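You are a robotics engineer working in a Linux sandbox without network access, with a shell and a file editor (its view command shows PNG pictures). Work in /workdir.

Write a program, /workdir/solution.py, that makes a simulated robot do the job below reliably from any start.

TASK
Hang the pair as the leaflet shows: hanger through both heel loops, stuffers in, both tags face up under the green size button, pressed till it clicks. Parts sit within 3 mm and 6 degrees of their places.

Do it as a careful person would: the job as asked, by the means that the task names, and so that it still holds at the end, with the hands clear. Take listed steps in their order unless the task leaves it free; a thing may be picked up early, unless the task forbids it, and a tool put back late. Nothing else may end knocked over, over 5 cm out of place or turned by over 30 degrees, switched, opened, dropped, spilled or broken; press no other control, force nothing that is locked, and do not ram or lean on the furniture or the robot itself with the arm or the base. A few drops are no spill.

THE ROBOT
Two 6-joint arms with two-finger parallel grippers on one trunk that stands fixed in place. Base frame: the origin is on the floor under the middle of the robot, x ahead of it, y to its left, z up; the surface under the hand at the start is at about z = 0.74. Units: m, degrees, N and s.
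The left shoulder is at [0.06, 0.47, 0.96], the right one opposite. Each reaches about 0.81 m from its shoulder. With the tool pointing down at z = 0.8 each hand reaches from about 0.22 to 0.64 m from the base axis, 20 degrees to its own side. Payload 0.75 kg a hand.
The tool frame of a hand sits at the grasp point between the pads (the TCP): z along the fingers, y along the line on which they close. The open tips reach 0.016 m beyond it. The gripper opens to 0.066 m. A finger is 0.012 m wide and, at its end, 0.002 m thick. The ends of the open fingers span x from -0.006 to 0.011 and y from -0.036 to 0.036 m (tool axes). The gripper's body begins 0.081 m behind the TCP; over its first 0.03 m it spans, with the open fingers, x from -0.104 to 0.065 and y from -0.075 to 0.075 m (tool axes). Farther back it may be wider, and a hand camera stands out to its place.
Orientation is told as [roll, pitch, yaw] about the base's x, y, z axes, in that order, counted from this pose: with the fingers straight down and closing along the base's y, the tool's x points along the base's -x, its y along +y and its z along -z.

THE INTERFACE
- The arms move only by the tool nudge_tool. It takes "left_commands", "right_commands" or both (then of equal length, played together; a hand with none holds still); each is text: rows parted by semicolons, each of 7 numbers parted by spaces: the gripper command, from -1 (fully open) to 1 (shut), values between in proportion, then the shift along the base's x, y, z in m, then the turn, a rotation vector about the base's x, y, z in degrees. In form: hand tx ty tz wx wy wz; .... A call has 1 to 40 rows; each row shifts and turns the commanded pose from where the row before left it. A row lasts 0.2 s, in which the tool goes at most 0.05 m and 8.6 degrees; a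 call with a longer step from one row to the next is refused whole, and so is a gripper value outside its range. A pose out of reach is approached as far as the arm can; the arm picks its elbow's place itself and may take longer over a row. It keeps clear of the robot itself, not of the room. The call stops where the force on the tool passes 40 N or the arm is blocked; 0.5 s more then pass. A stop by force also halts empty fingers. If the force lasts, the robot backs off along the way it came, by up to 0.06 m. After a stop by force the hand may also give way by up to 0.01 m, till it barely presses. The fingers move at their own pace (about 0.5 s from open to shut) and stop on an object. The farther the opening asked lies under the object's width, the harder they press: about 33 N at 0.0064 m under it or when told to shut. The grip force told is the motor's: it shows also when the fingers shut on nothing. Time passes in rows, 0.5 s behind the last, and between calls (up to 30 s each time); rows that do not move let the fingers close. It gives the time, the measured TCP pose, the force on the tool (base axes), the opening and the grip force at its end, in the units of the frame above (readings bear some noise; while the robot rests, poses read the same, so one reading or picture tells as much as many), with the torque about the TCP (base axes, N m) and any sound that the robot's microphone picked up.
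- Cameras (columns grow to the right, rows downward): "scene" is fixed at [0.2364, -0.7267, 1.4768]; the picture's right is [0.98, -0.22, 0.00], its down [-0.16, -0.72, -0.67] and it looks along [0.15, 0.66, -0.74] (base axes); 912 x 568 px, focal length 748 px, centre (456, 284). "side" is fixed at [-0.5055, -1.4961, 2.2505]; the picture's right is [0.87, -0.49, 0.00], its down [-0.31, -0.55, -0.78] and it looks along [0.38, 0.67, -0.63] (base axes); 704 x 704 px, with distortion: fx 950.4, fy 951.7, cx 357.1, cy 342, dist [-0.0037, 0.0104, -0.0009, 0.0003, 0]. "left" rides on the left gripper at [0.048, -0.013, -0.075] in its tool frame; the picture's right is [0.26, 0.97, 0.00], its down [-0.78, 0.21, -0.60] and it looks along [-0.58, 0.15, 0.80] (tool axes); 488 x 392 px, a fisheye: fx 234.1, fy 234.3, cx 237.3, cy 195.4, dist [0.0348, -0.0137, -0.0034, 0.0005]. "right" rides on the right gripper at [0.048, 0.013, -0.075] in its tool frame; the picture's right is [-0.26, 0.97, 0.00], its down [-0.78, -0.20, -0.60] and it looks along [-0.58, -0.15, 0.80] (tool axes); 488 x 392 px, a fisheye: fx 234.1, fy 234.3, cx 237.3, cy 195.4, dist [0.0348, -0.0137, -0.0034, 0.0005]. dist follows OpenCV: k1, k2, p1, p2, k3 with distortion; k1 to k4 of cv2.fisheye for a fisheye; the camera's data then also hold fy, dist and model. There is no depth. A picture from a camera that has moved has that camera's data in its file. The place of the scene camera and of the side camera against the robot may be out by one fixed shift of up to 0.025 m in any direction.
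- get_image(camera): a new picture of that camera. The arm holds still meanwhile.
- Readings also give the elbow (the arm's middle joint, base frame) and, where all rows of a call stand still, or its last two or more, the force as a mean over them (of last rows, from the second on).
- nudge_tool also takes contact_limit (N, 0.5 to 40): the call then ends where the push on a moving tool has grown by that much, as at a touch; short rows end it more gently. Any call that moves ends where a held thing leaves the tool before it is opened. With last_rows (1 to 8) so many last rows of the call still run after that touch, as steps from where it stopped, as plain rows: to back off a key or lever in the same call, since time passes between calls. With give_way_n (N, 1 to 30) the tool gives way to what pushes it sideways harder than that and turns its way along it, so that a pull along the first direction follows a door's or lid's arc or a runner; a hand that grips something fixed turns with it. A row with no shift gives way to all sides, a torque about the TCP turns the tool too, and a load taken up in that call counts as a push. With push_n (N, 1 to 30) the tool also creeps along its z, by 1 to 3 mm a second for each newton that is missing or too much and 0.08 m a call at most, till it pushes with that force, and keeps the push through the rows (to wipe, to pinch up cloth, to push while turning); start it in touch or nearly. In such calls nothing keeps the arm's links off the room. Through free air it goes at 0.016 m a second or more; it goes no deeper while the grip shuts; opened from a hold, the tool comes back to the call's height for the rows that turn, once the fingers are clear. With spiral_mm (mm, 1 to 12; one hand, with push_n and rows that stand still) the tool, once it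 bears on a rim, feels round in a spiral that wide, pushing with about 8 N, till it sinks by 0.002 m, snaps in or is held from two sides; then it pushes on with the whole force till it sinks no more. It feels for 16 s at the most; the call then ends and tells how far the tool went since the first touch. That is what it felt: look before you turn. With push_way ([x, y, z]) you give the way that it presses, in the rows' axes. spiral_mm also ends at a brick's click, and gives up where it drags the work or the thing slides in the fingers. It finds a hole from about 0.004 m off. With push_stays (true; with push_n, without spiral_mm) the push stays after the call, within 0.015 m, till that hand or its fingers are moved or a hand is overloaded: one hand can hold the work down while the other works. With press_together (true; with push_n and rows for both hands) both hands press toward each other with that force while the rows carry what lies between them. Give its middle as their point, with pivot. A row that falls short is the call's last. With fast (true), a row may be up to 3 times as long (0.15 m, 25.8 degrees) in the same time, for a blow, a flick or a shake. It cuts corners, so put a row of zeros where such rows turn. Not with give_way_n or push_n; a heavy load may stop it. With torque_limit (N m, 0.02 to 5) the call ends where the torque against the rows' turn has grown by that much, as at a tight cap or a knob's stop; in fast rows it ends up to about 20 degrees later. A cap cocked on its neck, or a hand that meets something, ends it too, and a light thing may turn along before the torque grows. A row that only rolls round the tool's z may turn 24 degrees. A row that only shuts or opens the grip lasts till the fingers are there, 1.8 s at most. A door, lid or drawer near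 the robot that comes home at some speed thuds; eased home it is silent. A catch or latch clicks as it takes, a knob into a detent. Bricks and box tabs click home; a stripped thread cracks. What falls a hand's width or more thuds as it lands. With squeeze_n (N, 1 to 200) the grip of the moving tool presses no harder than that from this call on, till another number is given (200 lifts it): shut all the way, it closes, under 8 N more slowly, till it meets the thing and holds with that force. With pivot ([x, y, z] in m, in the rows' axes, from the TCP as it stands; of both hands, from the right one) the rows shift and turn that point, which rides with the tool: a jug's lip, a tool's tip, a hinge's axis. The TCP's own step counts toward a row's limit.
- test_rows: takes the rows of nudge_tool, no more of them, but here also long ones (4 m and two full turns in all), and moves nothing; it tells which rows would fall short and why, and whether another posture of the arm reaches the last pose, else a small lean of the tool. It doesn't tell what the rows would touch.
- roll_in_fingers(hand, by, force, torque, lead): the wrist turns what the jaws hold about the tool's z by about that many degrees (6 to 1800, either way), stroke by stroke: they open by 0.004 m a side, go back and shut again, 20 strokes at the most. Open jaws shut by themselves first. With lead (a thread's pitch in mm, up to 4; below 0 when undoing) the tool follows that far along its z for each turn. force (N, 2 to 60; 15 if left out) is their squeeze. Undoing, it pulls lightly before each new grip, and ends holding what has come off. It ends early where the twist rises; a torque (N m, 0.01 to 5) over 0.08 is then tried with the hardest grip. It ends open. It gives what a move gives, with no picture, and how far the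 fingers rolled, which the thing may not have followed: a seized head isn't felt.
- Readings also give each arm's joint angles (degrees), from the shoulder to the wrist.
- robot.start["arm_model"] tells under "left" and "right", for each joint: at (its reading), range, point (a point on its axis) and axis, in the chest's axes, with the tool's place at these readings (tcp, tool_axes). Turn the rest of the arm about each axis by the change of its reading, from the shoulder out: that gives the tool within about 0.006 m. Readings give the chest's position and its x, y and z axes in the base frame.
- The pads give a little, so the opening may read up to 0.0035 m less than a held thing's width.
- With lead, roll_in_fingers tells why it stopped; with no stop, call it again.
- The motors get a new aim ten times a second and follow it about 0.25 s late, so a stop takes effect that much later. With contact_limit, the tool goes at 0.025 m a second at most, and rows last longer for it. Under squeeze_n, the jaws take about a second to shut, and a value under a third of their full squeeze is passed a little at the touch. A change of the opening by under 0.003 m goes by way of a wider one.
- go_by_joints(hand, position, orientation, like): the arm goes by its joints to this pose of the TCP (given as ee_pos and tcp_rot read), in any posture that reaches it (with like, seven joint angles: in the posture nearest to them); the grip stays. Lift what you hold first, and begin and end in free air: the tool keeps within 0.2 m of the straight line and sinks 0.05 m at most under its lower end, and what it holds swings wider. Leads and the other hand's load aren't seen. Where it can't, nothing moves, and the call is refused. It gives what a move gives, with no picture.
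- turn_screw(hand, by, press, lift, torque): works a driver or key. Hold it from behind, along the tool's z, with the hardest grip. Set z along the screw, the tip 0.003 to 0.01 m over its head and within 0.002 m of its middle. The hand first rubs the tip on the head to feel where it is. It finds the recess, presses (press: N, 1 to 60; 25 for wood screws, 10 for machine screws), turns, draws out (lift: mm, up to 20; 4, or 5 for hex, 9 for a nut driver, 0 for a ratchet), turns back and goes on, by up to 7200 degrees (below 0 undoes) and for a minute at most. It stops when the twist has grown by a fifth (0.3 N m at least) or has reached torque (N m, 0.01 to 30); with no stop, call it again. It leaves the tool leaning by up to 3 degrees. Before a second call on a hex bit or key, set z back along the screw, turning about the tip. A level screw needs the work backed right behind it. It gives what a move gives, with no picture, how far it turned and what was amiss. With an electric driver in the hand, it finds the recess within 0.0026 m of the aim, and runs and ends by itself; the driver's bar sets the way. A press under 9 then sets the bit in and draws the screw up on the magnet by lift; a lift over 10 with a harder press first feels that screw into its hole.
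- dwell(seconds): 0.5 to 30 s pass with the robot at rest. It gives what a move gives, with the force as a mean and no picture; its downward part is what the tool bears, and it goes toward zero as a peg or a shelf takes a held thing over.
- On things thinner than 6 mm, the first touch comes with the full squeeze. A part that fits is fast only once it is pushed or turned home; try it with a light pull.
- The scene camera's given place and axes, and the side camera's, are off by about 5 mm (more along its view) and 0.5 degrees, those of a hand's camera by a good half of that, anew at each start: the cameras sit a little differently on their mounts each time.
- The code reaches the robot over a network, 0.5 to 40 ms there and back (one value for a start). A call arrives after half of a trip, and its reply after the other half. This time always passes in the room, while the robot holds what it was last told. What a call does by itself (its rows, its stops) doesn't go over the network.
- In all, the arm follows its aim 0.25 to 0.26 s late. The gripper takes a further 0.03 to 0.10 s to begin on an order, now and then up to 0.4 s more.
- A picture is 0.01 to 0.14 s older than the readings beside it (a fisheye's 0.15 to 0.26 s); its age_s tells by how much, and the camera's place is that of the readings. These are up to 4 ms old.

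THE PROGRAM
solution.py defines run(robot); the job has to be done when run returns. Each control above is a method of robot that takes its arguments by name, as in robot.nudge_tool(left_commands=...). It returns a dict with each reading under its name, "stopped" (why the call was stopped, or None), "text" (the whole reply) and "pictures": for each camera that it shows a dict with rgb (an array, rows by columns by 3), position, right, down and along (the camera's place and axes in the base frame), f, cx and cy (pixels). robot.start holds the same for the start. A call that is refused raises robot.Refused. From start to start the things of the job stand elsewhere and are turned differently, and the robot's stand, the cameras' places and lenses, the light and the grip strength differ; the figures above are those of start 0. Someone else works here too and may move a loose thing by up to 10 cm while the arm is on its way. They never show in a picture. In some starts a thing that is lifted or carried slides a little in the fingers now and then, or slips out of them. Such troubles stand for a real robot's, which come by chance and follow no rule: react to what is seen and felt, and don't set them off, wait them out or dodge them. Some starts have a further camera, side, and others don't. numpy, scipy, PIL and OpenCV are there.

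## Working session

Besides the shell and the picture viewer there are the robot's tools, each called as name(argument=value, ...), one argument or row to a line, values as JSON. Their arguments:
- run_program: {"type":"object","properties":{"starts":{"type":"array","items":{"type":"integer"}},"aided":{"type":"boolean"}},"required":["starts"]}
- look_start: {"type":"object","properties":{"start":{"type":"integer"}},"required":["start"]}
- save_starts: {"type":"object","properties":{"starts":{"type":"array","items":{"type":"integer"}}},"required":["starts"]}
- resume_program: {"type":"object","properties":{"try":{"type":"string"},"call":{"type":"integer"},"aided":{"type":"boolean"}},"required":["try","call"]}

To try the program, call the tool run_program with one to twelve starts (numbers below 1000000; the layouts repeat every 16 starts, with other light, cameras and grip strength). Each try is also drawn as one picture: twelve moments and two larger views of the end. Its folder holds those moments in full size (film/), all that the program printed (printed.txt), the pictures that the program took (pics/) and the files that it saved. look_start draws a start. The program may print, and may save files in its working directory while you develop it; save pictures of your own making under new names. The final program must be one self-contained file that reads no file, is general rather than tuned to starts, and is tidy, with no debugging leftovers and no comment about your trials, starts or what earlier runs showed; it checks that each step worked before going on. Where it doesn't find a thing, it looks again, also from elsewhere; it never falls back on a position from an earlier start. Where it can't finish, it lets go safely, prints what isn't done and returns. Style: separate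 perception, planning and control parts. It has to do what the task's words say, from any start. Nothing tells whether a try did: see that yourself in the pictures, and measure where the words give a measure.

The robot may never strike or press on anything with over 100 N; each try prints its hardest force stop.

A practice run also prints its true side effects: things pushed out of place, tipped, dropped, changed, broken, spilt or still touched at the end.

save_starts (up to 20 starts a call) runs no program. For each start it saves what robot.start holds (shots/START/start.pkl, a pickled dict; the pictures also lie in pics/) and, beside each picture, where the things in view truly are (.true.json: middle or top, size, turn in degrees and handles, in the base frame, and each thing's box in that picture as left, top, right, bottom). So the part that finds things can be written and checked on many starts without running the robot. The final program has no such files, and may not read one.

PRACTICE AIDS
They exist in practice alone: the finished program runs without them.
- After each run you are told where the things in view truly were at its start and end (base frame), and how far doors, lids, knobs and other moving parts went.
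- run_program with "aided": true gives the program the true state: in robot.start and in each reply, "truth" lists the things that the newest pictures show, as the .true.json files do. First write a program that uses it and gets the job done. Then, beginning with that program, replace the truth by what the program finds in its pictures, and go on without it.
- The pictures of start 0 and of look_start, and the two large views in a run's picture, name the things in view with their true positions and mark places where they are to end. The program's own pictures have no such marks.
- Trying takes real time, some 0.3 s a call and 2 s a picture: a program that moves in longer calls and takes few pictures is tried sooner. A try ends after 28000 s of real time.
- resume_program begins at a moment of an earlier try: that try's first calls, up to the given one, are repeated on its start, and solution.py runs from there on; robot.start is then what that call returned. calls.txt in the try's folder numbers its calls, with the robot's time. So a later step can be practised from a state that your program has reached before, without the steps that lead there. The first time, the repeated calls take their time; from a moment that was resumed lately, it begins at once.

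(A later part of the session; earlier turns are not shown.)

```bash
cd /workdir; cat src/60_plan.py
```

```text
# ======================================================================================
# Planning: room for the hand
# ======================================================================================

FINE_GRID = Grid(2 * MM)
FINGER_POINTS = FINGERS[1].surface(3.5 * MM)
HAND_POINTS = HAND.surface(10 * MM)


def finger_points(gap):
    """Points all over both fingers, in the tool frame."""
    one = FINGER_POINTS + (0, gap / 2, 0)
    return np.vstack([one, one * (1, -1, 1)])


def apply_each(poses, points):
    return points @ poses[..., :3, :3].swapaxes(-1, -2) + poses[..., None, :3, 3]


class Obstacles:
    """A height map of bodies, given as (kind, pose), and of a scene's unknown things and the
    deck; grown by a few margins."""

    MARGINS = np.array([0, 2, 4, 8, 14, 22]) * MM

    def __init__(self, bodies, scene=None):
        heights = np.zeros(FINE_GRID.shape, np.float32)
        if scene:
            others = scene.table.heights()
            others[SEARCH_GRID.centres(0)[:, 0].reshape(others.shape) < DECK_EDGE] = DECK_TOP
            heights = cv2.resize(np.float32(np.where(others > TABLE_Z, others, 0)), FINE_GRID.shape[::-1],
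                                 interpolation=cv2.INTER_NEAREST)
        for kind, pose in bodies:
            points = apply(pose, kind.skin)
            np.maximum.at(heights, FINE_GRID.index(points), np.float32(points[:, 2]))
        self.layers = []
        for margin in self.MARGINS:
            disc = cv2.getStructuringElement(cv2.MORPH_ELLIPSE, (2 * round(margin / FINE_GRID.cell) + 1,) * 2)
            self.layers.append(cv2.dilate(heights, disc) + margin)

    def room(self, points):
        """The widest margin that each set of points keeps from the obstacles; negative if none."""
        cells = FINE_GRID.index(points)
        room = np.full(points.shape[:-2], -MM)
        for margin, layer in zip(self.MARGINS, self.layers):
            room = np.where(np.all(points[..., 2] > layer[cells], axis=-1), margin, room)
        return room

    def priced(self, room, prices):
        """The price of each room, from those of touching and of each margin."""
        return np.array(prices)[np.searchsorted(self.MARGINS, room + 1e-9)]

    def passage_cost(self, clouds):
        """What the tightness of a move through these sets of points costs.  It is infinite if they
        touch something, other than in getting out of a tight start."""
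        room = np.minimum(self.room(clouds), clouds[..., 2].min(axis=-1) - TABLE_Z + 5 * MM)
        costs = self.priced(room, (np.inf, 30, 16, 8, 3, 1, 0))
        costs[:min(len(costs) // 4, np.argmax(room >= 0))] = 60
        return costs.max() + 0.15 * costs.sum()

    def hand_cost(self, poses, gap):
        """What the tightness of a hand at these poses costs; infinite where it would touch."""
        body, fingers = apply_each(poses, HAND_POINTS), apply_each(poses, finger_points(gap))
        tips = finger_points(gap)[:, 2] > 0
        rooms = [np.minimum(self.room(body), body[..., 2].min(axis=-1) - TABLE_Z),
                 self.room(fingers[..., ~tips, :]), self.room(fingers[..., tips, :])]
        prices = [(np.inf, np.inf, 14, 5, 1.5, 0.2, 0), (np.inf, 14, 4, 1.5, 0.3, 0, 0), (np.inf, 3, 1, 0.4, 0.1, 0, 0)]
        total = sum(map(self.priced, rooms, prices))
        return np.where(fingers[..., 2].min(axis=-1) > TABLE_Z - 1.5 * MM, total, np.inf)


def standing_bodies(scene, without=()):
    """The things that stand about; a lost one counts where it was last seen."""
    return [(thing.kind, thing.pose) for thing in scene.things if not thing.held and thing not in without]


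# ======================================================================================
# Planning: paths, as joint readings for each row of a call
# ======================================================================================

def eased(twist, step):
    """Shares of a move, slow at both ends, in rows of about that length at most."""
    length = max(np.linalg.norm(twist[:3]) / step, np.linalg.norm(twist[3:]) / min(7 * DEG, 10 * step))
    even = np.linspace(0, 1, max(2, math.ceil(1.3 * length + 1)))[1:]
    return even - 0.5 * np.sin(2 * math.pi * even) / (2 * math.pi)


def straight_path(tool, start, end, step):
    twist = twist_between(start, end)
    return tool.readings_for(np.array([twisted(start, share * twist) for share in eased(twist, step)]))


def paced(tool, course, step):
    """Rows along a finely sampled course of readings, slow at both ends."""
    poses = np.array([tool.pose_at(row) for row in course])
    twists = np.array([twist_between(a, b) for a, b in zip(poses, poses[1:])])
    lengths = np.maximum(np.linalg.norm(twists[:, :3], axis=1), np.linalg.norm(twists[:, 3:], axis=1) * step / (7 * DEG))
    run = np.r_[0, np.cumsum(lengths + 1e-9)]
    marks = run[-1] * eased(np.r_[run[-1], np.zeros(5)], step)
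    return np.array([np.interp(marks, run, joint) for joint in course.T]).T


def headroom(tool, pose):
    """How far the hand can go straight up from a pose."""
    heights = np.arange(0.005, 0.36, 0.005)
    blocked = joint_room(tool.readings_for(np.array([raised(pose, height) for height in heights]))) < -3 * DEG
    return 0.005 * np.argmax(np.r_[blocked, True])


def crossing(tool, start, end, bow, roll_timing):
    """The readings of a swing with all joints turning evenly, but for the wrist's roll, which may
    come early or late.  Its middle is bowed outward and upward by so much."""
    first, last = tool.readings_for(start), tool.readings_for(end)
    shares = np.linspace(0, 1, 8 + int(np.abs(last - first).sum() / (3 * DEG)))
    course = first + np.outer(shares, last - first)
    course[:, 5] = np.interp(shares, roll_timing, (first[5], last[5]))
    poses = np.array([tool.pose_at(row) for row in course])
    outward = np.c_[np.cos(course[:, 0]), np.sin(course[:, 0]), 0 * shares]
    poses[:, :3, 3] += np.minimum(1, 1.3 * np.sin(math.pi * shares))[:, None] * (bow[0] * outward + bow[1] * UP)
    return tool.readings_for(poses), poses


def free_path(scene, tool, end, step=0.03):
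    """Straight up, across and straight down to a pose, by the way that is best for being short and low,
    for keeping the elbow bent and the hand and its load clear; None if every way touches something."""
    obstacles, load = Obstacles(standing_bodies(scene), scene), scene.load_of(tool)
    points = np.vstack([HAND_POINTS, finger_points(tool.gap)[::3]] + ([apply(load.local, load.kind.hull)] if load else []))
    ends = np.array([tool.pose, end])
    levels = ends[:, 2, 3].min() + np.arange(0, 0.3, 0.025)
    lifts = np.unique(np.clip(levels[:, None] - ends[:, 2, 3], 0, [headroom(tool, pose) for pose in ends]), axis=0)
    bows = itertools.product((0, -0.05, -0.1, -0.16, 0.05), (0, 0.05, 0.11))
    ways = [(8 * lift.max() + 9 * np.abs(bow).sum() + 0.8 * (timing != (0, 1)), lift, bow, timing)
            for lift, bow, timing in itertools.product(lifts, bows, ((0, 1), (0, 0.45), (0.55, 1)))]
    least, best, bend = np.inf, None, min(45 * DEG, *tool.readings_for(ends)[:, 2])
    for cost, lift, bow, timing in sorted(ways, key=lambda way: way[0]):
        if cost >= least:
            break
        course, poses = crossing(tool, *map(raised, ends, lift), bow, timing)
        if joint_room(course).min() >= min(-4 * DEG, joint_room(course[[0, -1]]).min() - DEG):
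            cost += obstacles.passage_cost(apply_each(poses, points)) + 0.4 * max(0, bend - course[:, 2].min()) / DEG
            least, best = min((least, best), (cost, (course, poses)), key=lambda option: option[0])
    if best is None:
        return None
    course, poses = best
    up, down = (straight_path(tool, a, b, 0.7 * step)[:None if np.abs(a - b).max() > MM else 0]
                for a, b in ((ends[0], poses[0]), (poses[-1], end)))
    return np.vstack([up, paced(tool, course, step), down])


def parking_pose(tool):
    """Folded over the deck, out of the other arm's way and of the cameras' sight."""
    return tool.pose_at(np.array([-80 * tool.linkage.side, -25, 122, 0, 83, 0]) * DEG)


def lookout_pose(tool, spot, height=0.2):
    """A pose from which the hand's camera sees a spot of the table, or None."""
    away = spot[:2] - tool.linkage.shoulder[:2]
    heading = math.atan2(away[1], away[0])
    for pitch, back in itertools.product((0, -15, -30), (0.05, 0.1, 0.15, 0.2, 0.25)):
        pose = frame((*(spot[:2] - back * unit(away)), TABLE_Z + height),
                     rot_z(heading) @ rot_y(pitch * DEG) @ TOOL_DOWN)
        if joint_room(tool.readings_for(pose)) > 5 * DEG and back >= -0.004 * pitch:
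            return pose
    return None


# ======================================================================================
# Planning: grasps
# ======================================================================================

@dataclass
class Grasp:
    """The tool's pose in a part's frame, the part's width there, how wide to open for it, and
    whether the fingertips must bear on what the part lies on."""
    pose: np.ndarray
    width: float
    opening: float
    cost: float
    on_surface: bool = False


def pinch(x, z, heading, pitch, roll, width, spare, cost=0.0):
    """A grasp with the middle of the fingertips at (x, 0, z) in the part's frame; in millimetres
    and degrees.  A negative pitch leans the hand toward its camera."""
    turn = rot_z(heading * DEG) @ rot_x(roll * DEG) @ rot_y(pitch * DEG) @ TOOL_DOWN
    pose = frame(np.array([x, 0, z]) * MM - turn @ FINGERTIP, turn)
    return Grasp(pose, width * MM, min(FULL_GAP, (width + 2 * spare) * MM),
                 cost + (pitch / 25) ** 2 + (roll / 6) ** 2)


def shows_point(grasp, point):
    """Whether a point of the part (millimetres) lies within the hand camera's picture."""
    seen = apply(inverse(grasp.pose), np.array(point) * MM) - (0.048, 0, -0.075)
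    return -100 * DEG < math.atan2(seen[0], seen[2]) < 2 * DEG


def grasps_of(kind):
    pitches, headings = range(-55, 46, 5) if kind.lying_height else range(-45, 41, 5), range(0, 360, 15)

    def sine(degrees):
        return abs(math.sin(degrees * DEG))

    if kind is HANGER:
        return [pinch(-28.1, 7 + 4 * sine(pitch), heading, pitch, 0, 6.8, 7, 0.5 * sine(heading) ** 2)
                for heading in headings for pitch in pitches]
    if kind is BUTTON:
        return ([pinch(0, 6 + 3 * sine(pitch), heading, pitch, 0, 18.6, 7) for heading in headings for pitch in pitches]
                + [pinch(0, 9.5, heading, pitch, 0, 18.6, 4, 2) for heading in range(0, 360, 5) for pitch in (-55, -50, 45)])
    if kind is STUFFER:
        return [pinch(0, 52, heading, pitch, roll, 39.6 if heading % 180 else 30.8, 5, 0.5 * bool(heading % 180))
                for heading in (0, 90, 180, 270) for pitch in pitches for roll in (-8, 0, 8)]
    if kind in SHOES:
        grasps = [pinch(x, z, heading, pitch, roll, 58, 8, (64 - x) / 20 + (z - 48) / 5)
                  for x, z in ((48, 48), (56, 48), (64, 48), (40, 55), (52, 55))
                  for heading in (0, 180) for pitch in range(-60, 36, 5) for roll in range(-15, 16, 5)]
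        grasps += [pinch(x, z, slant + 90 - 90 * flip, -flip * pitch, flip * math.copysign(roll, slant), 58, 8,
                         (64 - x) / 20 + (z - 48) / 5 + (slant / 13) ** 2)
                   for x, z in ((38, 51), (42, 55)) for slant in (-22, -12, 12, 22) for flip in (1, -1)
                   for pitch in range(20, 46, 5) for roll in (0, 5, 10, 15)]
        for grasp in grasps:
            grasp.cost += 0 if shows_point(grasp, (0, 0, 72)) else 2.5
        return [grasp for grasp in grasps if apply(grasp.pose, [0, 0, -0.015])[0] < 0.071]
    overhanging = [pinch(x, -3 - 20 * sine(roll), heading, pitch, roll, 40, 4, abs(roll) / 4 - (x + 36) / 15)
                   for x in (-36, -41) for heading in (0, 180) for pitch in pitches for roll in (-8, -4, 0, 4, 8)]
    return overhanging + [replace(pinch(x, 1.8 + 5 * sine(pitch), heading, pitch, 0, 40, 4, 5 + abs(pitch) / 4),
                                  on_surface=True)
                          for x in (-36, -24) for heading in (0, 180) for pitch in range(-20, 21, 5)]


GRASPS = {kind: grasps_of(kind) for kind in (HANGER, STUFFER, BUTTON) + SHOES + TAGS}


def reach_cost(tool, poses):
    """What nearness to the joints' limits costs at these tool poses; infinite beyond them.
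    A nearly straight elbow makes the hand unsteady."""
    readings = tool.readings_for(poses)
    room, bend = joint_room(readings), readings[..., 2] - JOINT_LOW[2]
    cost = 3 * np.maximum(1 - room / (14 * DEG), 0) ** 2 + 7 * np.maximum(1 - bend / (50 * DEG), 0) ** 2
    return np.where(room > 0, cost, np.inf)


def standing_cost(tool, kind, poses, obstacles, wanted=True):
    """For each (wanted) grasp of a kind, the cost of holding the part at the worst of these poses."""
    grasps = GRASPS[kind]
    hands = np.array(poses)[:, None] @ np.array([grasp.pose for grasp in grasps])
    lifted = hands.copy()
    lifted[..., 2, 3] += 0.03
    cost = np.where(wanted, np.maximum(reach_cost(tool, hands), reach_cost(tool, lifted)).max(axis=0), np.inf)
    openings = np.array([grasp.opening for grasp in grasps])
    for opening in np.unique(openings):
        chosen = np.isfinite(cost) & (openings == opening)
        if chosen.any():
            cost[chosen] += obstacles.hand_cost(hands[:, chosen], opening).max(axis=0)
    return cost


def picking_cost(tool, kind, pose, obstacles):
    return standing_cost(tool, kind, [pose], obstacles) + [grasp.cost for grasp in GRASPS[kind]]


# ======================================================================================
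# Planning: where the parts go, and how they get there
# ======================================================================================

@dataclass
class Goal:
    """A part's place on a base (None for the room), and the shifts from it, in the base's axes,
    by way of which the part comes in."""
    base: Thing
    local: np.ndarray
    approach: np.ndarray = field(default_factory=lambda: np.array([(0, 0, 20), (0, 0, 4)]) * MM)

    @property
    def pose(self):
        return self.local if self.base is None else self.base.pose @ self.local

    def off(self, shift):
        """The pose moved by a shift in the base's axes."""
        return shifted(self.pose, shift if self.base is None else self.base.pose[:3, :3] @ shift)

    def track(self):
        """The poses that the part passes at its lowest."""
        entry = self.approach[0] * (1, 1, 0)
        return [self.off(share * entry) for share in ((1, 0.5, 0) if entry.any() else (0,))]

    def variants(self, kind):
        """The same place with the part turned in each way that makes no difference."""
        count = min(24, round(2 * math.pi / kind.period))
        return [Goal(self.base, self.local @ flat(0, 0, 0, 2 * math.pi * k / count), self.approach)
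                for k in range(count)]

    def leg_of(self, thing):
        """The index of the last shift that a thing on its way in has passed, or the number of shifts
< truncated lines 294-297 >
...is=1) / np.sum(legs * legs, axis=1), 0, 1)
        aside = np.linalg.norm(self.approach + shares[:, None] * legs - offset, axis=1)
        if self.base is None or aside.min() > 8 * MM or max(self.miss(thing)[1:]) > 25 * DEG:
            return None
        if np.linalg.norm(offset) > 8 * MM:
            return max(1, np.argmin(aside))
        return len(legs) - (not offset[2] < 4 * MM < self.approach[-1, 2])

    def offset(self, thing):
        """Where a thing's middle is, from where it should be."""
        return thing.middle - apply(self.pose, thing.kind.mesh.centre)

    def miss(self, thing):
        """How far a thing is from the place: its middle's distance, its turn and its tilt."""
        error = inverse(self.pose) @ thing.pose
        return np.linalg.norm(self.offset(thing)), abs(wrap(yaw_of(error), thing.kind.period)), tilt_of(error)


@dataclass(eq=False)
class Step:
    """A step of the leaflet: a kind of part, its place on the jig, the step that it rests on."""
    kind: Kind
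    on_jig: np.ndarray
    base: "Step"
    approach: list
    thing: Thing = None
    tries: int = 0
    corrections: int = 0

    def is_within(self, scene, millimetres):
        """Whether its part sits within that distance, and twice as many degrees, of its place."""
        if self.thing is None or not self.thing.found:
            return False
        distance, turn, tilt = self.goal(scene).miss(self.thing)
        return scene.latched if self.kind is BUTTON else distance < millimetres * MM and max(turn, tilt) < 2 * millimetres * DEG

    def planned_goal(self, scene):
        return Goal(scene.one(JIG), self.on_jig, np.array(self.approach) * MM)

    def goal(self, scene):
        """The place as it follows from where the base truly lies.  The tags keep square to the jig
        though the hanger has play on its pins; a stuffer makes up for half of what its shoe is off."""
        planned = self.planned_goal(scene)
        if self.base is None:
            return planned
        base, local = self.base.thing, inverse(self.base.on_jig) @ self.on_jig
        shares = (0, 0, 0, 0, 0, 1) if base.kind is HANGER else (0.5, 0.5, 0, 0, 0, 0)
        local = twisted(local, shares * twist_between(local, inverse(base.pose) @ planned.pose))
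        return Goal(base, local, planned.approach)


def leaflet_steps():
    def from_above(*heights):
        return [(0, 0, height) for height in heights]

    hanger = Step(HANGER, place(0, 0, 70), None, from_above(36, 14))
    shoes = [Step(kind, place(18.3, 42.7 * side, 0), None,
                  [(2, 30 * side, 82), (2, 30 * side, 30), (2, 29 * side, 1), (2, 14 * side, 1), (2, 0, 1)])
             for kind, side in zip(SHOES, (1, -1))]
    on_insole = frame(np.array([46.8, 0, 23.3]) * MM, rot_y(1.4 * DEG))
    stuffers = [Step(STUFFER, shoe.on_jig @ on_insole, shoe, [(1, -side, 76), (1, -side, 56), (0.7, 0, 10)])
                for shoe, side in zip(shoes, (1, -1))]
    return [hanger, *shoes, *stuffers,
            Step(KRAFT_TAG, place(-28.1, 0, 74, -90), hanger, from_above(38, 20)),
            Step(BARCODE_TAG, place(-28.1, 0, 75, 90), hanger, from_above(38, 19)),
            Step(BUTTON, place(-28.1, 0, 76), hanger, from_above(36, 17))]


@dataclass
class Carry:
    """One pick and place."""
    thing: Thing
    tool: Tool
    grasp: Grasp
    goal: Goal
    cost: float


class Planner:
    """Chooses the next carry toward a step, minding the steps still to come."""

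    EASY, RELAY = 7.0, 4.0

    def __init__(self, scene, steps):
        self.scene, self.steps = scene, steps
        self.failures = []

    def take_stock(self):
        """Notes for each step which part, if any, lies at or about its place."""
        for step in self.steps:
            step.thing = None
            for thing in self.scene.all(step.kind) if step.base is None or step.base.thing else ():
                goal = step.goal(self.scene)
                if thing.found and not thing.held and np.linalg.norm((inverse(goal.pose) @ thing.pose)[:3, 3]) < 0.016:
                    step.thing = thing
                    thing.attach(goal.base)

    def candidates(self, step):
        """The things that could serve for a step."""
        if step.thing:
            return [step.thing]
        return [thing for thing in self.scene.all(step.kind) if all(other.thing is not thing for other in self.steps)]

    def is_loose(self, thing):
        return not thing.held and thing.kind is not JIG and all(step.thing is not thing for step in self.steps)

    def loose_things(self):
        return [thing for thing in self.scene.things if thing.found and thing.kind in GRASPS and self.is_loose(thing)]

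    def open_steps(self):
        return [step for step in self.steps if step.thing is None]

    def zones(self, steps):
        return [(step.kind, pose) for step in steps for pose in step.planned_goal(self.scene).track()]

    def obstacles(self, without, extra=()):
        without = without + [rider for thing in without if thing for rider in self.scene.riders(thing)]
        return Obstacles(standing_bodies(self.scene, without) + list(extra), self.scene)

    def obstacles_at(self, step):
        """What will stand about when the time of that step has come."""
        earlier = [other for other in self.steps[:self.steps.index(step)] if other.thing is None]
        return self.obstacles(self.loose_things() + [step.thing],
                              [(other.kind, other.planned_goal(self.scene).pose) for other in earlier])

    def distrust(self, thing, tool):
        """For each grasp, a cost for being like those with which this hand failed on the thing."""
        turns = np.array([grasp.pose[:3, :3] for grasp in GRASPS[thing.kind]])
        return sum(2.5 * (np.sum(turns * failure.grasp.pose[:3, :3], axis=(1, 2)) > 1 + 2 * math.cos(18 * DEG))
                   for failure in self.failures if failure.thing is thing and failure.tool is tool)

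    def direct(self, thing, start, goal, obstacles, goal_obstacles):
        """The cheapest way for one hand to take a part from a pose to a goal, or None."""
        best, kind = None, thing.kind
        for tool in self.scene.tools.values():
            picking = picking_cost(tool, kind, start, obstacles) + self.distrust(thing, tool)
            for variant in goal.variants(kind):
                wanted = picking < (best.cost if best else np.inf)
                costs = picking + standing_cost(tool, kind, variant.track(), goal_obstacles, wanted)
                index = np.argmin(costs)
                cost = costs[index] + 0.1 * abs(wrap(yaw_of(variant.pose) - yaw_of(start)))
                if cost < (best.cost if best else np.inf):
                    best = Carry(thing, tool, GRASPS[kind][index], variant, cost)
        return best

    def free_places(self, thing, obstacles):
        """Poses where a part can wait, a tag on a pedestal; and a cost for lying near other things."""
        scene, kind = self.scene, thing.kind
        if kind in TAGS:
            middle = flat(*kind.mesh.centre[:2])
            poses = np.array([scene.one(REST).pose @ ON_REST[tag] @ middle @ place(0, 0, 0, turn) @ inverse(middle)
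                              for tag in TAGS for turn in range(0, 360, 15)])
            poses = poses[obstacles.room(apply_each(poses, kind.hull) + 4.3 * MM * UP) >= 4 * MM]
            return poses, np.zeros(len(poses))
        taken = (obstacles.layers[0][::2, ::2] > 0) | ~scene.table.support()
        distances = cv2.distanceTransform(np.uint8(~taken), cv2.DIST_L2, 5) * SEARCH_GRID.cell
        poses = np.array([flat(x, y, TABLE_Z, yaw) for x in np.arange(0.26, 0.66, 0.025)
                          for y in np.arange(-0.6, 0.6, 0.035) for yaw in np.arange(0, kind.period - 1e-9, 22.5 * DEG)])
        outline = cv2.convexHull(np.float32(kind.hull[:, :2]))[:, 0]
        room = distances[SEARCH_GRID.index(apply_each(poses, np.vstack([level(outline, 0), kind.hull[::25]])))].min(axis=1)
        return poses[room > 0.015], 200 * np.maximum(0.032 - room[room > 0.015], 0)

    def relay(self, thing, step, waits):
        """The first leg of the cheapest way to a step's place by a free place, or None.  If the other
        hand goes on from there, it may set the part down once more for a better grasp.  A thing that
        waits keeps out of the way of the steps before its own."""
        kind, start, goal = thing.kind, thing.pose, step.planned_goal(self.scene)
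        now, then = self.obstacles([thing]), self.obstacles_at(step)
        meanwhile = self.obstacles([thing], self.zones(self.open_steps())) if waits else now
        later = meanwhile if waits else then
        places, extra = self.free_places(thing, meanwhile)
        extra += sum(np.linalg.norm(places[:, :2, 3] - end[:2, 3], axis=1) for end in (start, goal.pose))
        hands = np.array([grasp.pose for grasp in GRASPS[kind]])
        own = np.array([grasp.cost for grasp in GRASPS[kind]])

        def estimate(tool, costs):
            """For each place, the cost of the best grasp that also reaches it."""
            usable = np.argsort(costs)[:np.isfinite(costs).sum()]
            usable = usable[np.unique(np.geomspace(1, len(usable) + 1e-6, 50).astype(int)) - 1] if len(usable) else usable
            return (reach_cost(tool, places[:, None] @ hands[usable]) + costs[usable]).min(axis=1, initial=np.inf)

        tools = list(self.scene.tools.values())
        placing = [[own + standing_cost(tool, kind, variant.track(), then) for variant in goal.variants(kind)[:2]]
                   for tool in tools]
        regrasping = {tool: self.RELAY + 2 + np.min(costs) for tool, costs in zip(tools, placing)}
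        other = dict(zip(tools, tools[::-1]))
        second = np.min([estimate(tool, costs) for tool, variants in zip(tools, placing) for costs in variants], 0)
        bounds = extra + np.min([estimate(tool, picking_cost(tool, kind, start, now))
                                 + np.minimum(second, estimate(other[tool], own) + regrasping[other[tool]])
                                 for tool in tools], 0)
        best = None
        for rank, index in enumerate(np.argsort(bounds)[:60]):
            if bounds[index] >= (best.cost - 0.5 if best else np.inf) or best and rank > 20:
                break
            leg = self.direct(thing, start, Goal(None, places[index]), now, now)
            if leg:
                onward, partner = self.direct(thing, leg.goal.pose, goal, later, then), other[leg.tool]
                by_regrasping = picking_cost(partner, kind, leg.goal.pose, later).min() + regrasping[partner]
                cost = leg.cost + extra[index] + min(onward.cost if onward else np.inf, by_regrasping)
                best = replace(leg, cost=cost) if cost < (best.cost if best else np.inf) else best
        return best

    def placing_cost(self, thing, poses):
        """What it costs to bring a held thing to each of these poses, as it sits in the fingers."""
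        hands = np.array(poses) @ inverse(thing.local)
        return reach_cost(thing.parent, hands) + self.obstacles([]).hand_cost(hands, thing.parent.gap + 0.01)

    def resting_place(self, thing):
        """The handiest free place for putting down a held thing, or None."""
        places, costs = self.free_places(thing, self.obstacles([]))
        costs += (reach_cost(thing.parent, places @ inverse(thing.local))
                  + 5 * np.linalg.norm(places[:, :3, 3] - thing.pose[:3, 3], axis=1))
        places, costs = (array[np.argsort(costs)[:60]] for array in (places, costs))
        costs = costs + self.placing_cost(thing, places) if len(places) else costs
        return Goal(None, places[np.argmin(costs)]) if np.isfinite(costs).any() else None

    def landings(self, thing):
        """Poses on top of other things in which a part may have landed, falling from where it is."""
        heights, poses = self.obstacles([thing]).layers[0], []
        for x, y in itertools.product((0, -0.02, 0.02), repeat=2):
            pose = settled(shifted(thing.pose, (x, y, 0)), np.eye(4))
            z = np.percentile(heights[FINE_GRID.index(apply(pose, thing.kind.hull))], 75)
            if TABLE_Z + 3 * MM < z < thing.pose[2, 3] + 0.01:
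                poses.append(raised(pose, z))
        return poses

    def ease_of_picking(self, thing, obstacles):
        return min(picking_cost(tool, thing.kind, thing.pose, obstacles).min() for tool in self.scene.tools.values())

    def crowding(self, thing):
        """The loose neighbour that makes a thing hard to pick up, if there is one."""
        cost = self.ease_of_picking(thing, self.obstacles([thing]))
        for other in self.loose_things() if cost > self.EASY else ():
            if other is not thing and np.linalg.norm(other.middle - thing.middle) < 0.2:
                if self.ease_of_picking(thing, self.obstacles([thing, other])) < cost - 6:
                    return other
        return None

    def in_the_way(self, thing, step):
        """A loose thing that lies where the step's part must go, or that it would hem in."""
        goal = step.planned_goal(self.scene)
        zone = Obstacles(self.zones([step]))
        for other in self.loose_things():
            if other is thing or np.linalg.norm(other.middle - apply(goal.pose, step.kind.mesh.centre)) > 0.25:
                continue
            if step.kind in SHOES and zone.room(apply(other.pose, other.kind.hull)) < 14 * MM:
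                return other
            hemmed = self.ease_of_picking(other, self.obstacles([other, thing], [(step.kind, goal.pose)]))
            if hemmed > self.EASY and hemmed > self.ease_of_picking(other, self.obstacles([other, thing])) + 6:
                return other
        return None

    def put_aside(self, thing, depth=2):
        """The carry that takes a thing, or first what hems it in, out of the way."""
        neighbour = depth and self.crowding(thing)
        carry = neighbour and self.put_aside(neighbour, depth - 1)
        return carry or self.relay(thing, [step for step in self.open_steps() if step.kind is thing.kind][-1], True)

    def next_carry(self, step):
        """The next carry toward a step; None if there is no way."""
        options = []
        for thing in self.candidates(step):
            obstacles = self.obstacles([thing])
            carry = self.direct(thing, thing.pose, step.goal(self.scene), obstacles, obstacles)
            options.append((carry.cost if carry else np.inf, thing, carry))
        cost, thing, carry = min(options, key=lambda option: option[0])
        blocker = None if step.thing else self.in_the_way(thing, step) or self.crowding(thing)
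        aside = blocker and self.put_aside(blocker)
        if aside or cost < self.EASY or step.thing:
            return aside or carry
        relay = self.relay(thing, step, False)
        return relay if relay and relay.cost + self.RELAY < cost else carry
```

```bash
cd /workdir; cat src/40_belief.py; cat dev/debug.py; cat dev/cmp.py
```

```text
# ======================================================================================
# Perception: one Gaussian estimate of arms, cameras and things
# ======================================================================================

def sigmas(shift, turn):
    """Six standard deviations from millimetres and degrees, each one number or three."""
    return np.r_[np.broadcast_to(shift, 3) * MM, np.broadcast_to(turn, 3) * DEG]


def carry(pose):
    """Maps the twist of a frame, in its own axes, to that of a frame fixed to it at this pose."""
    return np.kron(np.eye(2), pose[:3, :3].T) @ lever(pose[:3, 3])


def spread_about(pivot, sigma):
    """The covariance of a frame's twist, from deviations about a pivot pose given in that frame."""
    matrix = carry(inverse(pivot))
    return matrix @ np.diag(np.square(sigma)) @ matrix.T


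class Belief:
    """An error-state Kalman filter over frames; each frame owns six of its slots."""

    def __init__(self):
        self.frames = []
        self.covariance = np.zeros((0, 0))

    def add(self, item, sigma):
        size = len(self.covariance)
        self.covariance = np.pad(self.covariance, (0, 6))
        self.covariance[size:, size:] = np.diag(np.square(sigma))
        self.frames.append(item)
        return slice(size, size + 6)

    def spread(self, rows):
        return rows @ self.covariance @ rows.T

    def observe(self, rows, information, pull, noise):
        """Takes in evidence on the twist rows @ error, which is itself off by the noise."""
        cross = self.covariance @ rows.T
        gain = cross @ np.linalg.inv(np.eye(len(rows)) + information @ (rows @ cross + noise))
        self.covariance = self.covariance - gain @ information @ cross.T
        self.covariance = (self.covariance + self.covariance.T) / 2
        error = gain @ pull
        for item in self.frames:
            item.correct(error[item.slots])

    def fade(self, slots, keep, sigma):
        """Scales what is known of some slots by keep and adds fresh noise."""
        keep = np.broadcast_to(keep, 6)
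        self.covariance[slots] *= keep[:, None]
        self.covariance[:, slots] *= keep
        self.covariance[slots, slots] += np.diag(np.square(sigma))


class Frame:
    """A pose relative to a parent (None for the room), with its error in its own axes."""

    def __init__(self, belief, local, sigma, parent=None):
        self.belief, self.local, self.parent = belief, local, parent
        self.slots = belief.add(self, sigma)

    @property
    def pose(self):
        return self.local if self.parent is None else self.parent.pose @ self.local

    def correct(self, error):
        self.local = self.local @ frame(error[:3], rot(error[3:]))

    def rows(self):
        """The frame's twist for each slot of the belief."""
        rows = np.zeros((6, len(self.belief.covariance)))
        rows[:, self.slots] = np.eye(6)
        return rows if self.parent is None else rows + carry(self.local) @ self.parent.rows()

    def rows_from(self, other):
        """The same for its twist against another frame."""
        if other is None:
            return self.rows()
        return self.rows() - carry(inverse(other.pose) @ self.pose) @ other.rows()

    def loosen(self, spread):
        self.belief.covariance[self.slots, self.slots] += spread

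    def reset(self, local, sigma, parent=None):
        self.local, self.parent = local, parent
        self.belief.fade(self.slots, 0.0, sigma)

    def attach(self, parent):
        """From now on the frame moves with this parent."""
        change = np.eye(len(self.belief.covariance))
        change[self.slots] = self.rows_from(parent)
        self.belief.covariance = self.belief.spread(change)
        self.local = self.pose if parent is None else inverse(parent.pose) @ self.pose
        self.parent = parent


class Joints(Frame):
    """The tool's pose by the joint readings and the estimated offsets of the joints."""

    def __init__(self, belief, linkage, readings):
        super().__init__(belief, None, np.array([1.0, 1.2, 1.5, 3.0, 3.0, 3.0]) * DEG)
        self.linkage, self.readings, self.offsets = linkage, readings, np.zeros(6)

    @property
    def pose(self):
        return self.linkage.forward(self.readings + self.offsets)

    def correct(self, error):
        self.offsets = self.offsets + error

    def rows(self):
        rows = np.zeros((6, len(self.belief.covariance)))
        rows[:, self.slots] = (np.kron(np.eye(2), self.pose[:3, :3].T)
                               @ self.linkage.jacobian(self.readings + self.offsets))
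        return rows


class Tool(Frame):
    """A hand's true pose: that of its joints, and a small error that changes with the posture."""

    SIGMA = sigmas(1.6, 0.45)

    def __init__(self, belief, hand, reply):
        self.hand, self.linkage = hand, Linkage(hand)
        self.joints = Joints(belief, self.linkage, self.linkage.solve(read_pose(reply, hand)))
        super().__init__(belief, np.eye(4), self.SIGMA, self.joints)
        self.gap = reply[hand + "_finger_gap"]
        self.camera = Frame(belief, camera_mount(hand), sigmas(3.0, 0.25), self)
        self.finger_looks = self.finger_fits = 0

    def read(self, pose):
        """Takes a new reading of the tool's pose."""
        readings = self.linkage.solve(pose)
        keep = math.exp(-np.linalg.norm(readings - self.joints.readings) / (60 * DEG))
        self.joints.readings = readings
        self.local = frame(keep * self.local[:3, 3], rot(keep * rotvec(self.local[:3, :3])))
        self.belief.fade(self.slots, keep, self.SIGMA * math.sqrt(1 - keep * keep))

    def readings_for(self, poses):
        """What the joints will read when the tool truly is at these poses."""
        return self.linkage.solve(poses @ inverse(self.local)) - self.joints.offsets

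    def pose_at(self, readings):
        return self.linkage.forward(readings + self.joints.offsets) @ self.local

    def fingers(self, meshes):
        """The fingers as bodies in the tool frame."""
        return [(mesh, frame((0, side * self.gap / 2, 0))) for mesh, side in zip(meshes, (-1, 1))]


class Thing(Frame):
    """A part in the room.  It is `found` while the pictures bear its pose out; once lost, it is
    first looked for at its `leads`, each a parent and a pose on it."""

    def __init__(self, belief, kind):
        super().__init__(belief, np.eye(4), np.zeros(6))
        self.kind, self.found, self.leftness = kind, False, 0.0
        self.leads, self.may_have_toppled = [], False

    @property
    def name(self):
        return self.kind.name

    @property
    def held(self):
        return isinstance(self.parent, Tool)

    @property
    def middle(self):
        return apply(self.pose, self.kind.mesh.centre)

    def leeway(self):
        """The covariance of what may happen to it between two looks: a slide or a push."""
        if self.held:
            return spread_about(inverse(self.local) @ frame(FINGERTIP), sigmas((3, 0.8, 3), (2, 5, 2)))
        return self.level_spread(sigmas((5, 5, 0.5), (0.8, 0.8, 6)))

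    def level_spread(self, sigma):
        """The covariance of deviations that are told about its middle in the room's axes."""
        return spread_about(frame(self.kind.mesh.centre, self.pose[:3, :3].T), sigma)

    def jolted(self):
        """Leads for a thing that may have been jolted: in its place, higher up, or tipped some way."""
        middle = frame(self.kind.mesh.centre)
        tips = [middle @ frame((0, 0, 0), rot(18 * DEG * np.array(axis))) @ inverse(middle)
                for axis in ((0, 0, 0), (1, 0, 0), (-1, 0, 0), (0, 1, 0), (0, -1, 0))]
        return [(self.parent, self.local)] + [(self.parent, raised(self.local @ tip, 8 * MM)) for tip in tips]

    def settle(self, parent, stance):
        """The thing has been let go, and lies on its parent as high and as tilted as the stance."""
        self.attach(parent)
        self.local = settled(self.local, stance @ flat(0, 0, 0, yaw_of(inverse(stance) @ self.local)))
        rocking = 1.5 if self.kind is STUFFER else 0.5
        self.loosen(self.level_spread(sigmas((0.7, 0.7, 0.3), (rocking, rocking, 1))))




# ---------------- development hooks (not part of the final file) ----------------
import pickle as _pk, time as _tm, traceback as _tb, sys as _sys
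np.set_printoptions(suppress=True, linewidth=200, precision=2)
_ONLY = None
_LOG = open('log.txt', 'w') if __name__ != 'sol' else None
_ST = {'clock': 0.0, 'pic': 0, 'call': 0, 'truth': None}
_KINDS = {k.name: k for k in [v for v in list(globals().values()) if isinstance(v, Kind)] + OTHER_BUTTONS}
def _log(*a):
    print('%6.1f' % _ST['clock'], *a, file=_LOG, flush=True)
class _Proxy:
    def __init__(s, r): s.r = r; s.start = r.start; s.Refused = r.Refused
    def nudge_tool(s, **k):
        rep = s.r.nudge_tool(**k); _ST['clock'] = rep['clock']; _ST['call'] += 1; _ST['last'] = rep
        extra = [l[:160] for l in rep['text'].split('\n') if l and not l.startswith(('left', 'right', 'clock', 'chest', 'taken', 'stops so far', 'stopped in'))]
        if extra or rep['stopped']: _log('   TEXT', rep['stopped'], extra)
        return rep
    def go_by_joints(s, **k):
        _ST['call'] += 1
        try: rep = s.r.go_by_joints(**k)
        except s.Refused as e: _log('   GOREFUSED', str(e)[:150]); raise
        _ST['clock'] = rep['clock']; _ST['last'] = rep
        if rep['stopped']: _log('   GOSTOP', rep['stopped'])
        return rep
    def get_image(s, **k):
        rep = s.r.get_image(**k); _ST['pic'] += 1; _ST['call'] += 1; _ST['data'] = rep['pictures'][k['camera']]; _ST['truth'] = rep.get('truth'); return rep
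def _state(sc):
    fr = sc.belief.frames
    return dict(cov=np.float32(sc.belief.covariance) if False else sc.belief.covariance.copy(), frames=[dict(local=f.local, parent=fr.index(f.parent) if f.parent is not None else None,
        **{k: getattr(f, k) for k in ('readings', 'offsets', 'gap', 'found', 'leftness', 'finger_fits', 'finger_looks', 'may_have_toppled') if hasattr(f, k)}, kind=f.kind.name if hasattr(f, 'kind') else None) for f in fr],
        bare=np.packbits(sc.table.bare), strange=np.packbits(sc.table.strange), cams=list(sc.cameras))
def _wrap(cls, name):
    def deco(fn):
        old = getattr(cls, name)
        setattr(cls, name, lambda s, *a, **k: fn(old, s, *a, **k))
    return deco
_CEN = {'light blue trainer': 82.3, 'studded hanger': -25.7, 'kraft tag': -19.9, 'barcode tag': -19.9}
if _LOG:
    os.makedirs('st', exist_ok=True)
    @_wrap(Job, 'look')
    def _(old, s, camera, *watched):
        before = _state(s.scene); t0 = _tm.process_time(); out = old(s, camera, *watched); d = dict(_ST['data'])
        d['rgb'] = cv2.imencode('.png', d['rgb'])[1]
        _pk.dump(dict(before=before, after=_state(s.scene), camera=camera, data=d, truth=_ST['truth'], watched=[s.scene.things.index(t) for t in watched]), open('st/%03d.pkl' % _ST['pic'], 'wb'))
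        _log('  pic', _ST['pic'], 'call', _ST['call'], camera, '%.1fs' % (_tm.process_time() - t0), ' '.join('%s%s:%.2f/%d/%.0f%s' % ('*' * (t in watched), t.name[:3], x.fit.merit, x.fit.count, x.fit.surprise, '' if x.good else '!!' if x.refuted else '!') for t, x in out.items() if x.fit.count or t in watched))
        for t in watched:
            if t.kind is HANGER and not t.held and t.parent: _log('     hanger', t.local[:3, 3] / MM, '%.1f' % (yaw_of(t.local) / DEG))
            if t.held:
                g = s.__dict__.get('_grasp'); e = twist_between(inverse(g.pose), t.local); tip = FINGERTIP - t.local[:3, 3]
                _log('     in hand', (e[:3] + np.cross(e[3:], tip)) / MM, e[3:] / DEG, 'gap %.1f' % (t.parent.gap / MM))
        return out
    @_wrap(Arm, 'follow')
    def _(old, s, path, learn=True):
        q0 = s.readings
        try: old(s, path, learn)
        finally:
            e = twist_between(s.tool.pose_at(path[-1]), s.tool.pose); m = twist_between(s.tool.pose_at(q0), s.tool.pose_at(path[-1]))
            _log('    mv', s.hand[0], 'n%d %.1fmm' % (len(path), np.linalg.norm(m[:3]) / MM), 'err', np.round(e[:3] / MM, 1), np.round(e[3:] / DEG, 1), 'dq', np.clip((path[-1] - q0) / DEG, -9, 9), 'qe', (s.readings - path[-1]) / DEG, 'trim', s.trim[:, 1:3].ravel() / DEG, 'el %.0f' % (s.readings[2] / DEG), 'F', _ST['last'][s.hand + '_contact_force'])
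    @_wrap(Arm, 'push_down')
    def _(old, s, f):
        p = s.tool.pose; old(s, f); e = twist_between(p, s.tool.pose); _log('    push', f, e[:3] / MM, e[3:] / DEG, _ST['last'][s.hand + '_contact_force'])
    @_wrap(Arm, 'shut')
    def _(old, s, f):
        old(s, f); _log('  shut', f, 'gap %.1f' % (s.tool.gap / MM), _ST['last'][s.hand + '_gripper_force'])
    @_wrap(Job, 'steer')
    def _(old, s, arm, aim, *a):
        try: old(s, arm, aim, *a)
        finally: e = twist_between(aim(), arm.tool.pose); _log('   steered', e[:3] / MM, e[3:] / DEG)
    @_wrap(Job, 'carry_out')
    def _(old, s, c, step):
        T = c.grasp.pose; s._grasp = c.grasp
        msg = 'CARRY %s %s %s tip %s lean %.0f%s roll %.0f cost %.1f from %s %.0f to %s %.0f call %d' % (c.thing.name, c.tool.hand, 'final' if c.goal.base else 'aside', np.round(apply(T, FINGERTIP) / MM), math.degrees(math.acos(min(1, -T[2, 2]))), 'c' if T[2, 0] < -1e-3 else 'b', math.degrees(math.asin(T[2, 1])), c.cost, np.round(c.thing.pose[:3, 3] / MM), yaw_of(c.thing.pose) / DEG, np.round(c.goal.pose[:3, 3] / MM), yaw_of(c.goal.pose) / DEG, _ST['call'])
        _log(msg)
        old(s, c, step)
        m = c.goal.miss(c.thing); _log('PLACED', c.thing.name, '%.1f mm %.1f %.1f deg' % (m[0] / MM, m[1] / DEG, m[2] / DEG), (inverse(c.goal.pose) @ c.thing.pose)[:3, 3] / MM)
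    @_wrap(Scene, 'discover')
    def _(old, s, thing, cams):
        r = old(s, thing, cams); _log('  discover', thing.name, cams, r, np.round(thing.pose[:3, 3] / MM), '%.0f' % (yaw_of(thing.pose) / DEG), 'tilt %.0f' % (tilt_of(thing.pose) / DEG)); return r
    @_wrap(Job, 'bring')
    def _(old, s, arm, thing, goal, check):
        try: old(s, arm, thing, goal, check)
        except Setback as e: _log('  BRINGFAIL', e); raise
        m = goal.miss(thing); _log('  brought', thing.name, '%.1f mm %.1f %.1f deg' % (m[0] / MM, m[1] / DEG, m[2] / DEG), (inverse(goal.pose) @ thing.pose)[:3, 3] / MM, 'el %.0f' % (arm.readings[2] / DEG))
    @_wrap(Job, 'square_up')
    def _(old, s, arm, h):
        old(s, arm, h); _log('  SQUARED %.1f' % (yaw_of(inverse(s.scene.one(JIG).pose) @ h.pose) / DEG))
    @_wrap(Job, 'advance')
    def _(old, s, step):
        try: old(s, step)
        except Setback as e: _log('SETBACK', step.kind.name, ':', e); raise
    @_wrap(Job, 'unload')
    def _(old, s, arm, thing, step):
        _log('UNLOAD', thing.name)
        try: old(s, arm, thing, step)
        except Setback as e: _log('UNLOADFAIL', e); raise
    @_wrap(Scene, 'refind_load')
    def _(old, s, tool, m):
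        r = old(s, tool, m); _log('  REFIND', r); return r
    if _ONLY:
        _ls = leaflet_steps
        leaflet_steps = lambda: [x for i, x in enumerate(_ls()) if i in _ONLY]
    _run = run
    def run(robot):
        try: _run(_Proxy(robot))
        except Exception: _log('EXC', _tb.format_exc()); print(_tb.format_exc()[-300:])
        _log('END cpu %.0f pics %d calls %d' % (_tm.process_time(), _ST['pic'], _ST['call']))
from tl import *
def restore(run,i,when='after'):
    d=pickle.load(open(f'/workdir/runs/{run}/st/{i:03d}.pkl','rb')); st=d[when]
    n=int(run.split('start')[1].split('_')[0])
    base=shot(n%16); base=dict(base); P=dict(base['pictures'])
    if 'side' in st['cams'] and 'side' not in P: P['side']=P['scene']
    base['pictures']={c:P[c] for c in ['left','right']+[c for c in st['cams'] if c not in HANDS]}
    sc=Scene(base); K={k.name:k for k in [v for v in S.__dict__.values() if isinstance(v,Kind)]+OTHER_BUTTONS}
    fr=sc.belief.frames
    for f,x in zip(fr,st['frames']):
        for k,v in x.items():
            if k=='parent': f.parent=None if v is None else fr[v]
            elif k=='kind':
                if v: f.kind=K[v]
            else: setattr(f,k,v)
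    sc.belief.covariance=st['cov'].copy()
    for k in ('bare','strange'):
        a=getattr(sc.table,k); setattr(sc.table,k,np.unpackbits(st[k])[:a.size].reshape(a.shape).astype(bool))
    sc.table.plain=(cv2.dilate(np.uint8(sc.table.support()), np.ones((11, 11))) > 0) & (sc.table.heights() == TABLE_Z)
    data=dict(d['data']); data['rgb']=cv2.imdecode(data['rgb'],1); pic=Picture(data); sc.pictures[d['camera']]=pic
    return sc,d,pic
def overlay(sc,cam,scale=2,things=None):
    pic=sc.pictures[cam]; im=cv2.resize(pic.rgb,None,fx=scale,fy=scale,interpolation=cv2.INTER_CUBIC)
    for t in things or sc.things:
        if not t.found: continue
        v=sc.view(cam,[t]); P=inverse(sc.cameras[cam].pose)@t.pose
        try: o=v.outline(t.kind.mesh,P)
        except Exception as e: continue
        if not len(o): continue
        o.scan(4); r,wt=o.matches(P,1.3)
        for p,w in zip((o.pixels+.5)*scale-.5,wt): cv2.circle(im,(int(p[0]*16),int(p[1]*16)),16,(255,255,0) if w>0.3 else (255,0,0),-1,cv2.LINE_AA,4)
    return im
if __name__=='__main__':
    run=sys.argv[1]
    if sys.argv[2]=='v':
        ims=[]
        for i in sys.argv[3:]:
            raw=i.endswith('r'); sc,d,pic=restore(run,int(i.rstrip('r')))
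            s=2 if d['camera'] in HANDS else 1.07 if d['camera']=='scene' else 1.1
            im=cv2.resize(pic.rgb,None,fx=s,fy=s,interpolation=cv2.INTER_CUBIC) if raw else overlay(sc,d['camera'],s)
            c=np.zeros((784,976,3),np.uint8); c[:im.shape[0],:im.shape[1]]=im[:784,:976]; cv2.putText(c,i,(5,25),0,.9,(255,255,255),2); ims.append(c)
        if len(ims)>1 and len(ims)%2: ims.append(0*ims[0])
        im=ims[0] if len(ims)==1 else np.vstack([np.hstack(ims[k:k+2]) for k in range(0,len(ims),2)])
        cv2.imwrite('/workdir/v/o.png',im[...,::-1]); sys.exit()
    for i in sys.argv[2:]:
        sc,d,pic=restore(run,int(i)); T=d['truth']
        if isinstance(T,dict): T=T['things']
        print('pic',i,d['camera'],'jig',np.round(sc.one(JIG).pose[:3,3]/MM,1),'%.1f'%(yaw_of(sc.one(JIG).pose)/DEG))
        for t in sc.things:
            c=[x for x in T or [] if x['name']==NAME.get(t.name)]
            if not c: continue
            m=apply(t.pose,[CEN.get(NAME[t.name],0)*MM,0,0]); x=min(c,key=lambda x:np.linalg.norm(np.array(x['centre'][:2])-m[:2]))
            if np.linalg.norm(np.array(x['centre'][:2])-m[:2])<.12: print('  %-12s est'%t.name,np.round(m/MM,1),'%.1f'%(yaw_of(t.pose)/DEG),'true',np.round(np.array(x['centre'][:2])/MM),x['foot_top_z'][0],x['yaw']+90)
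```

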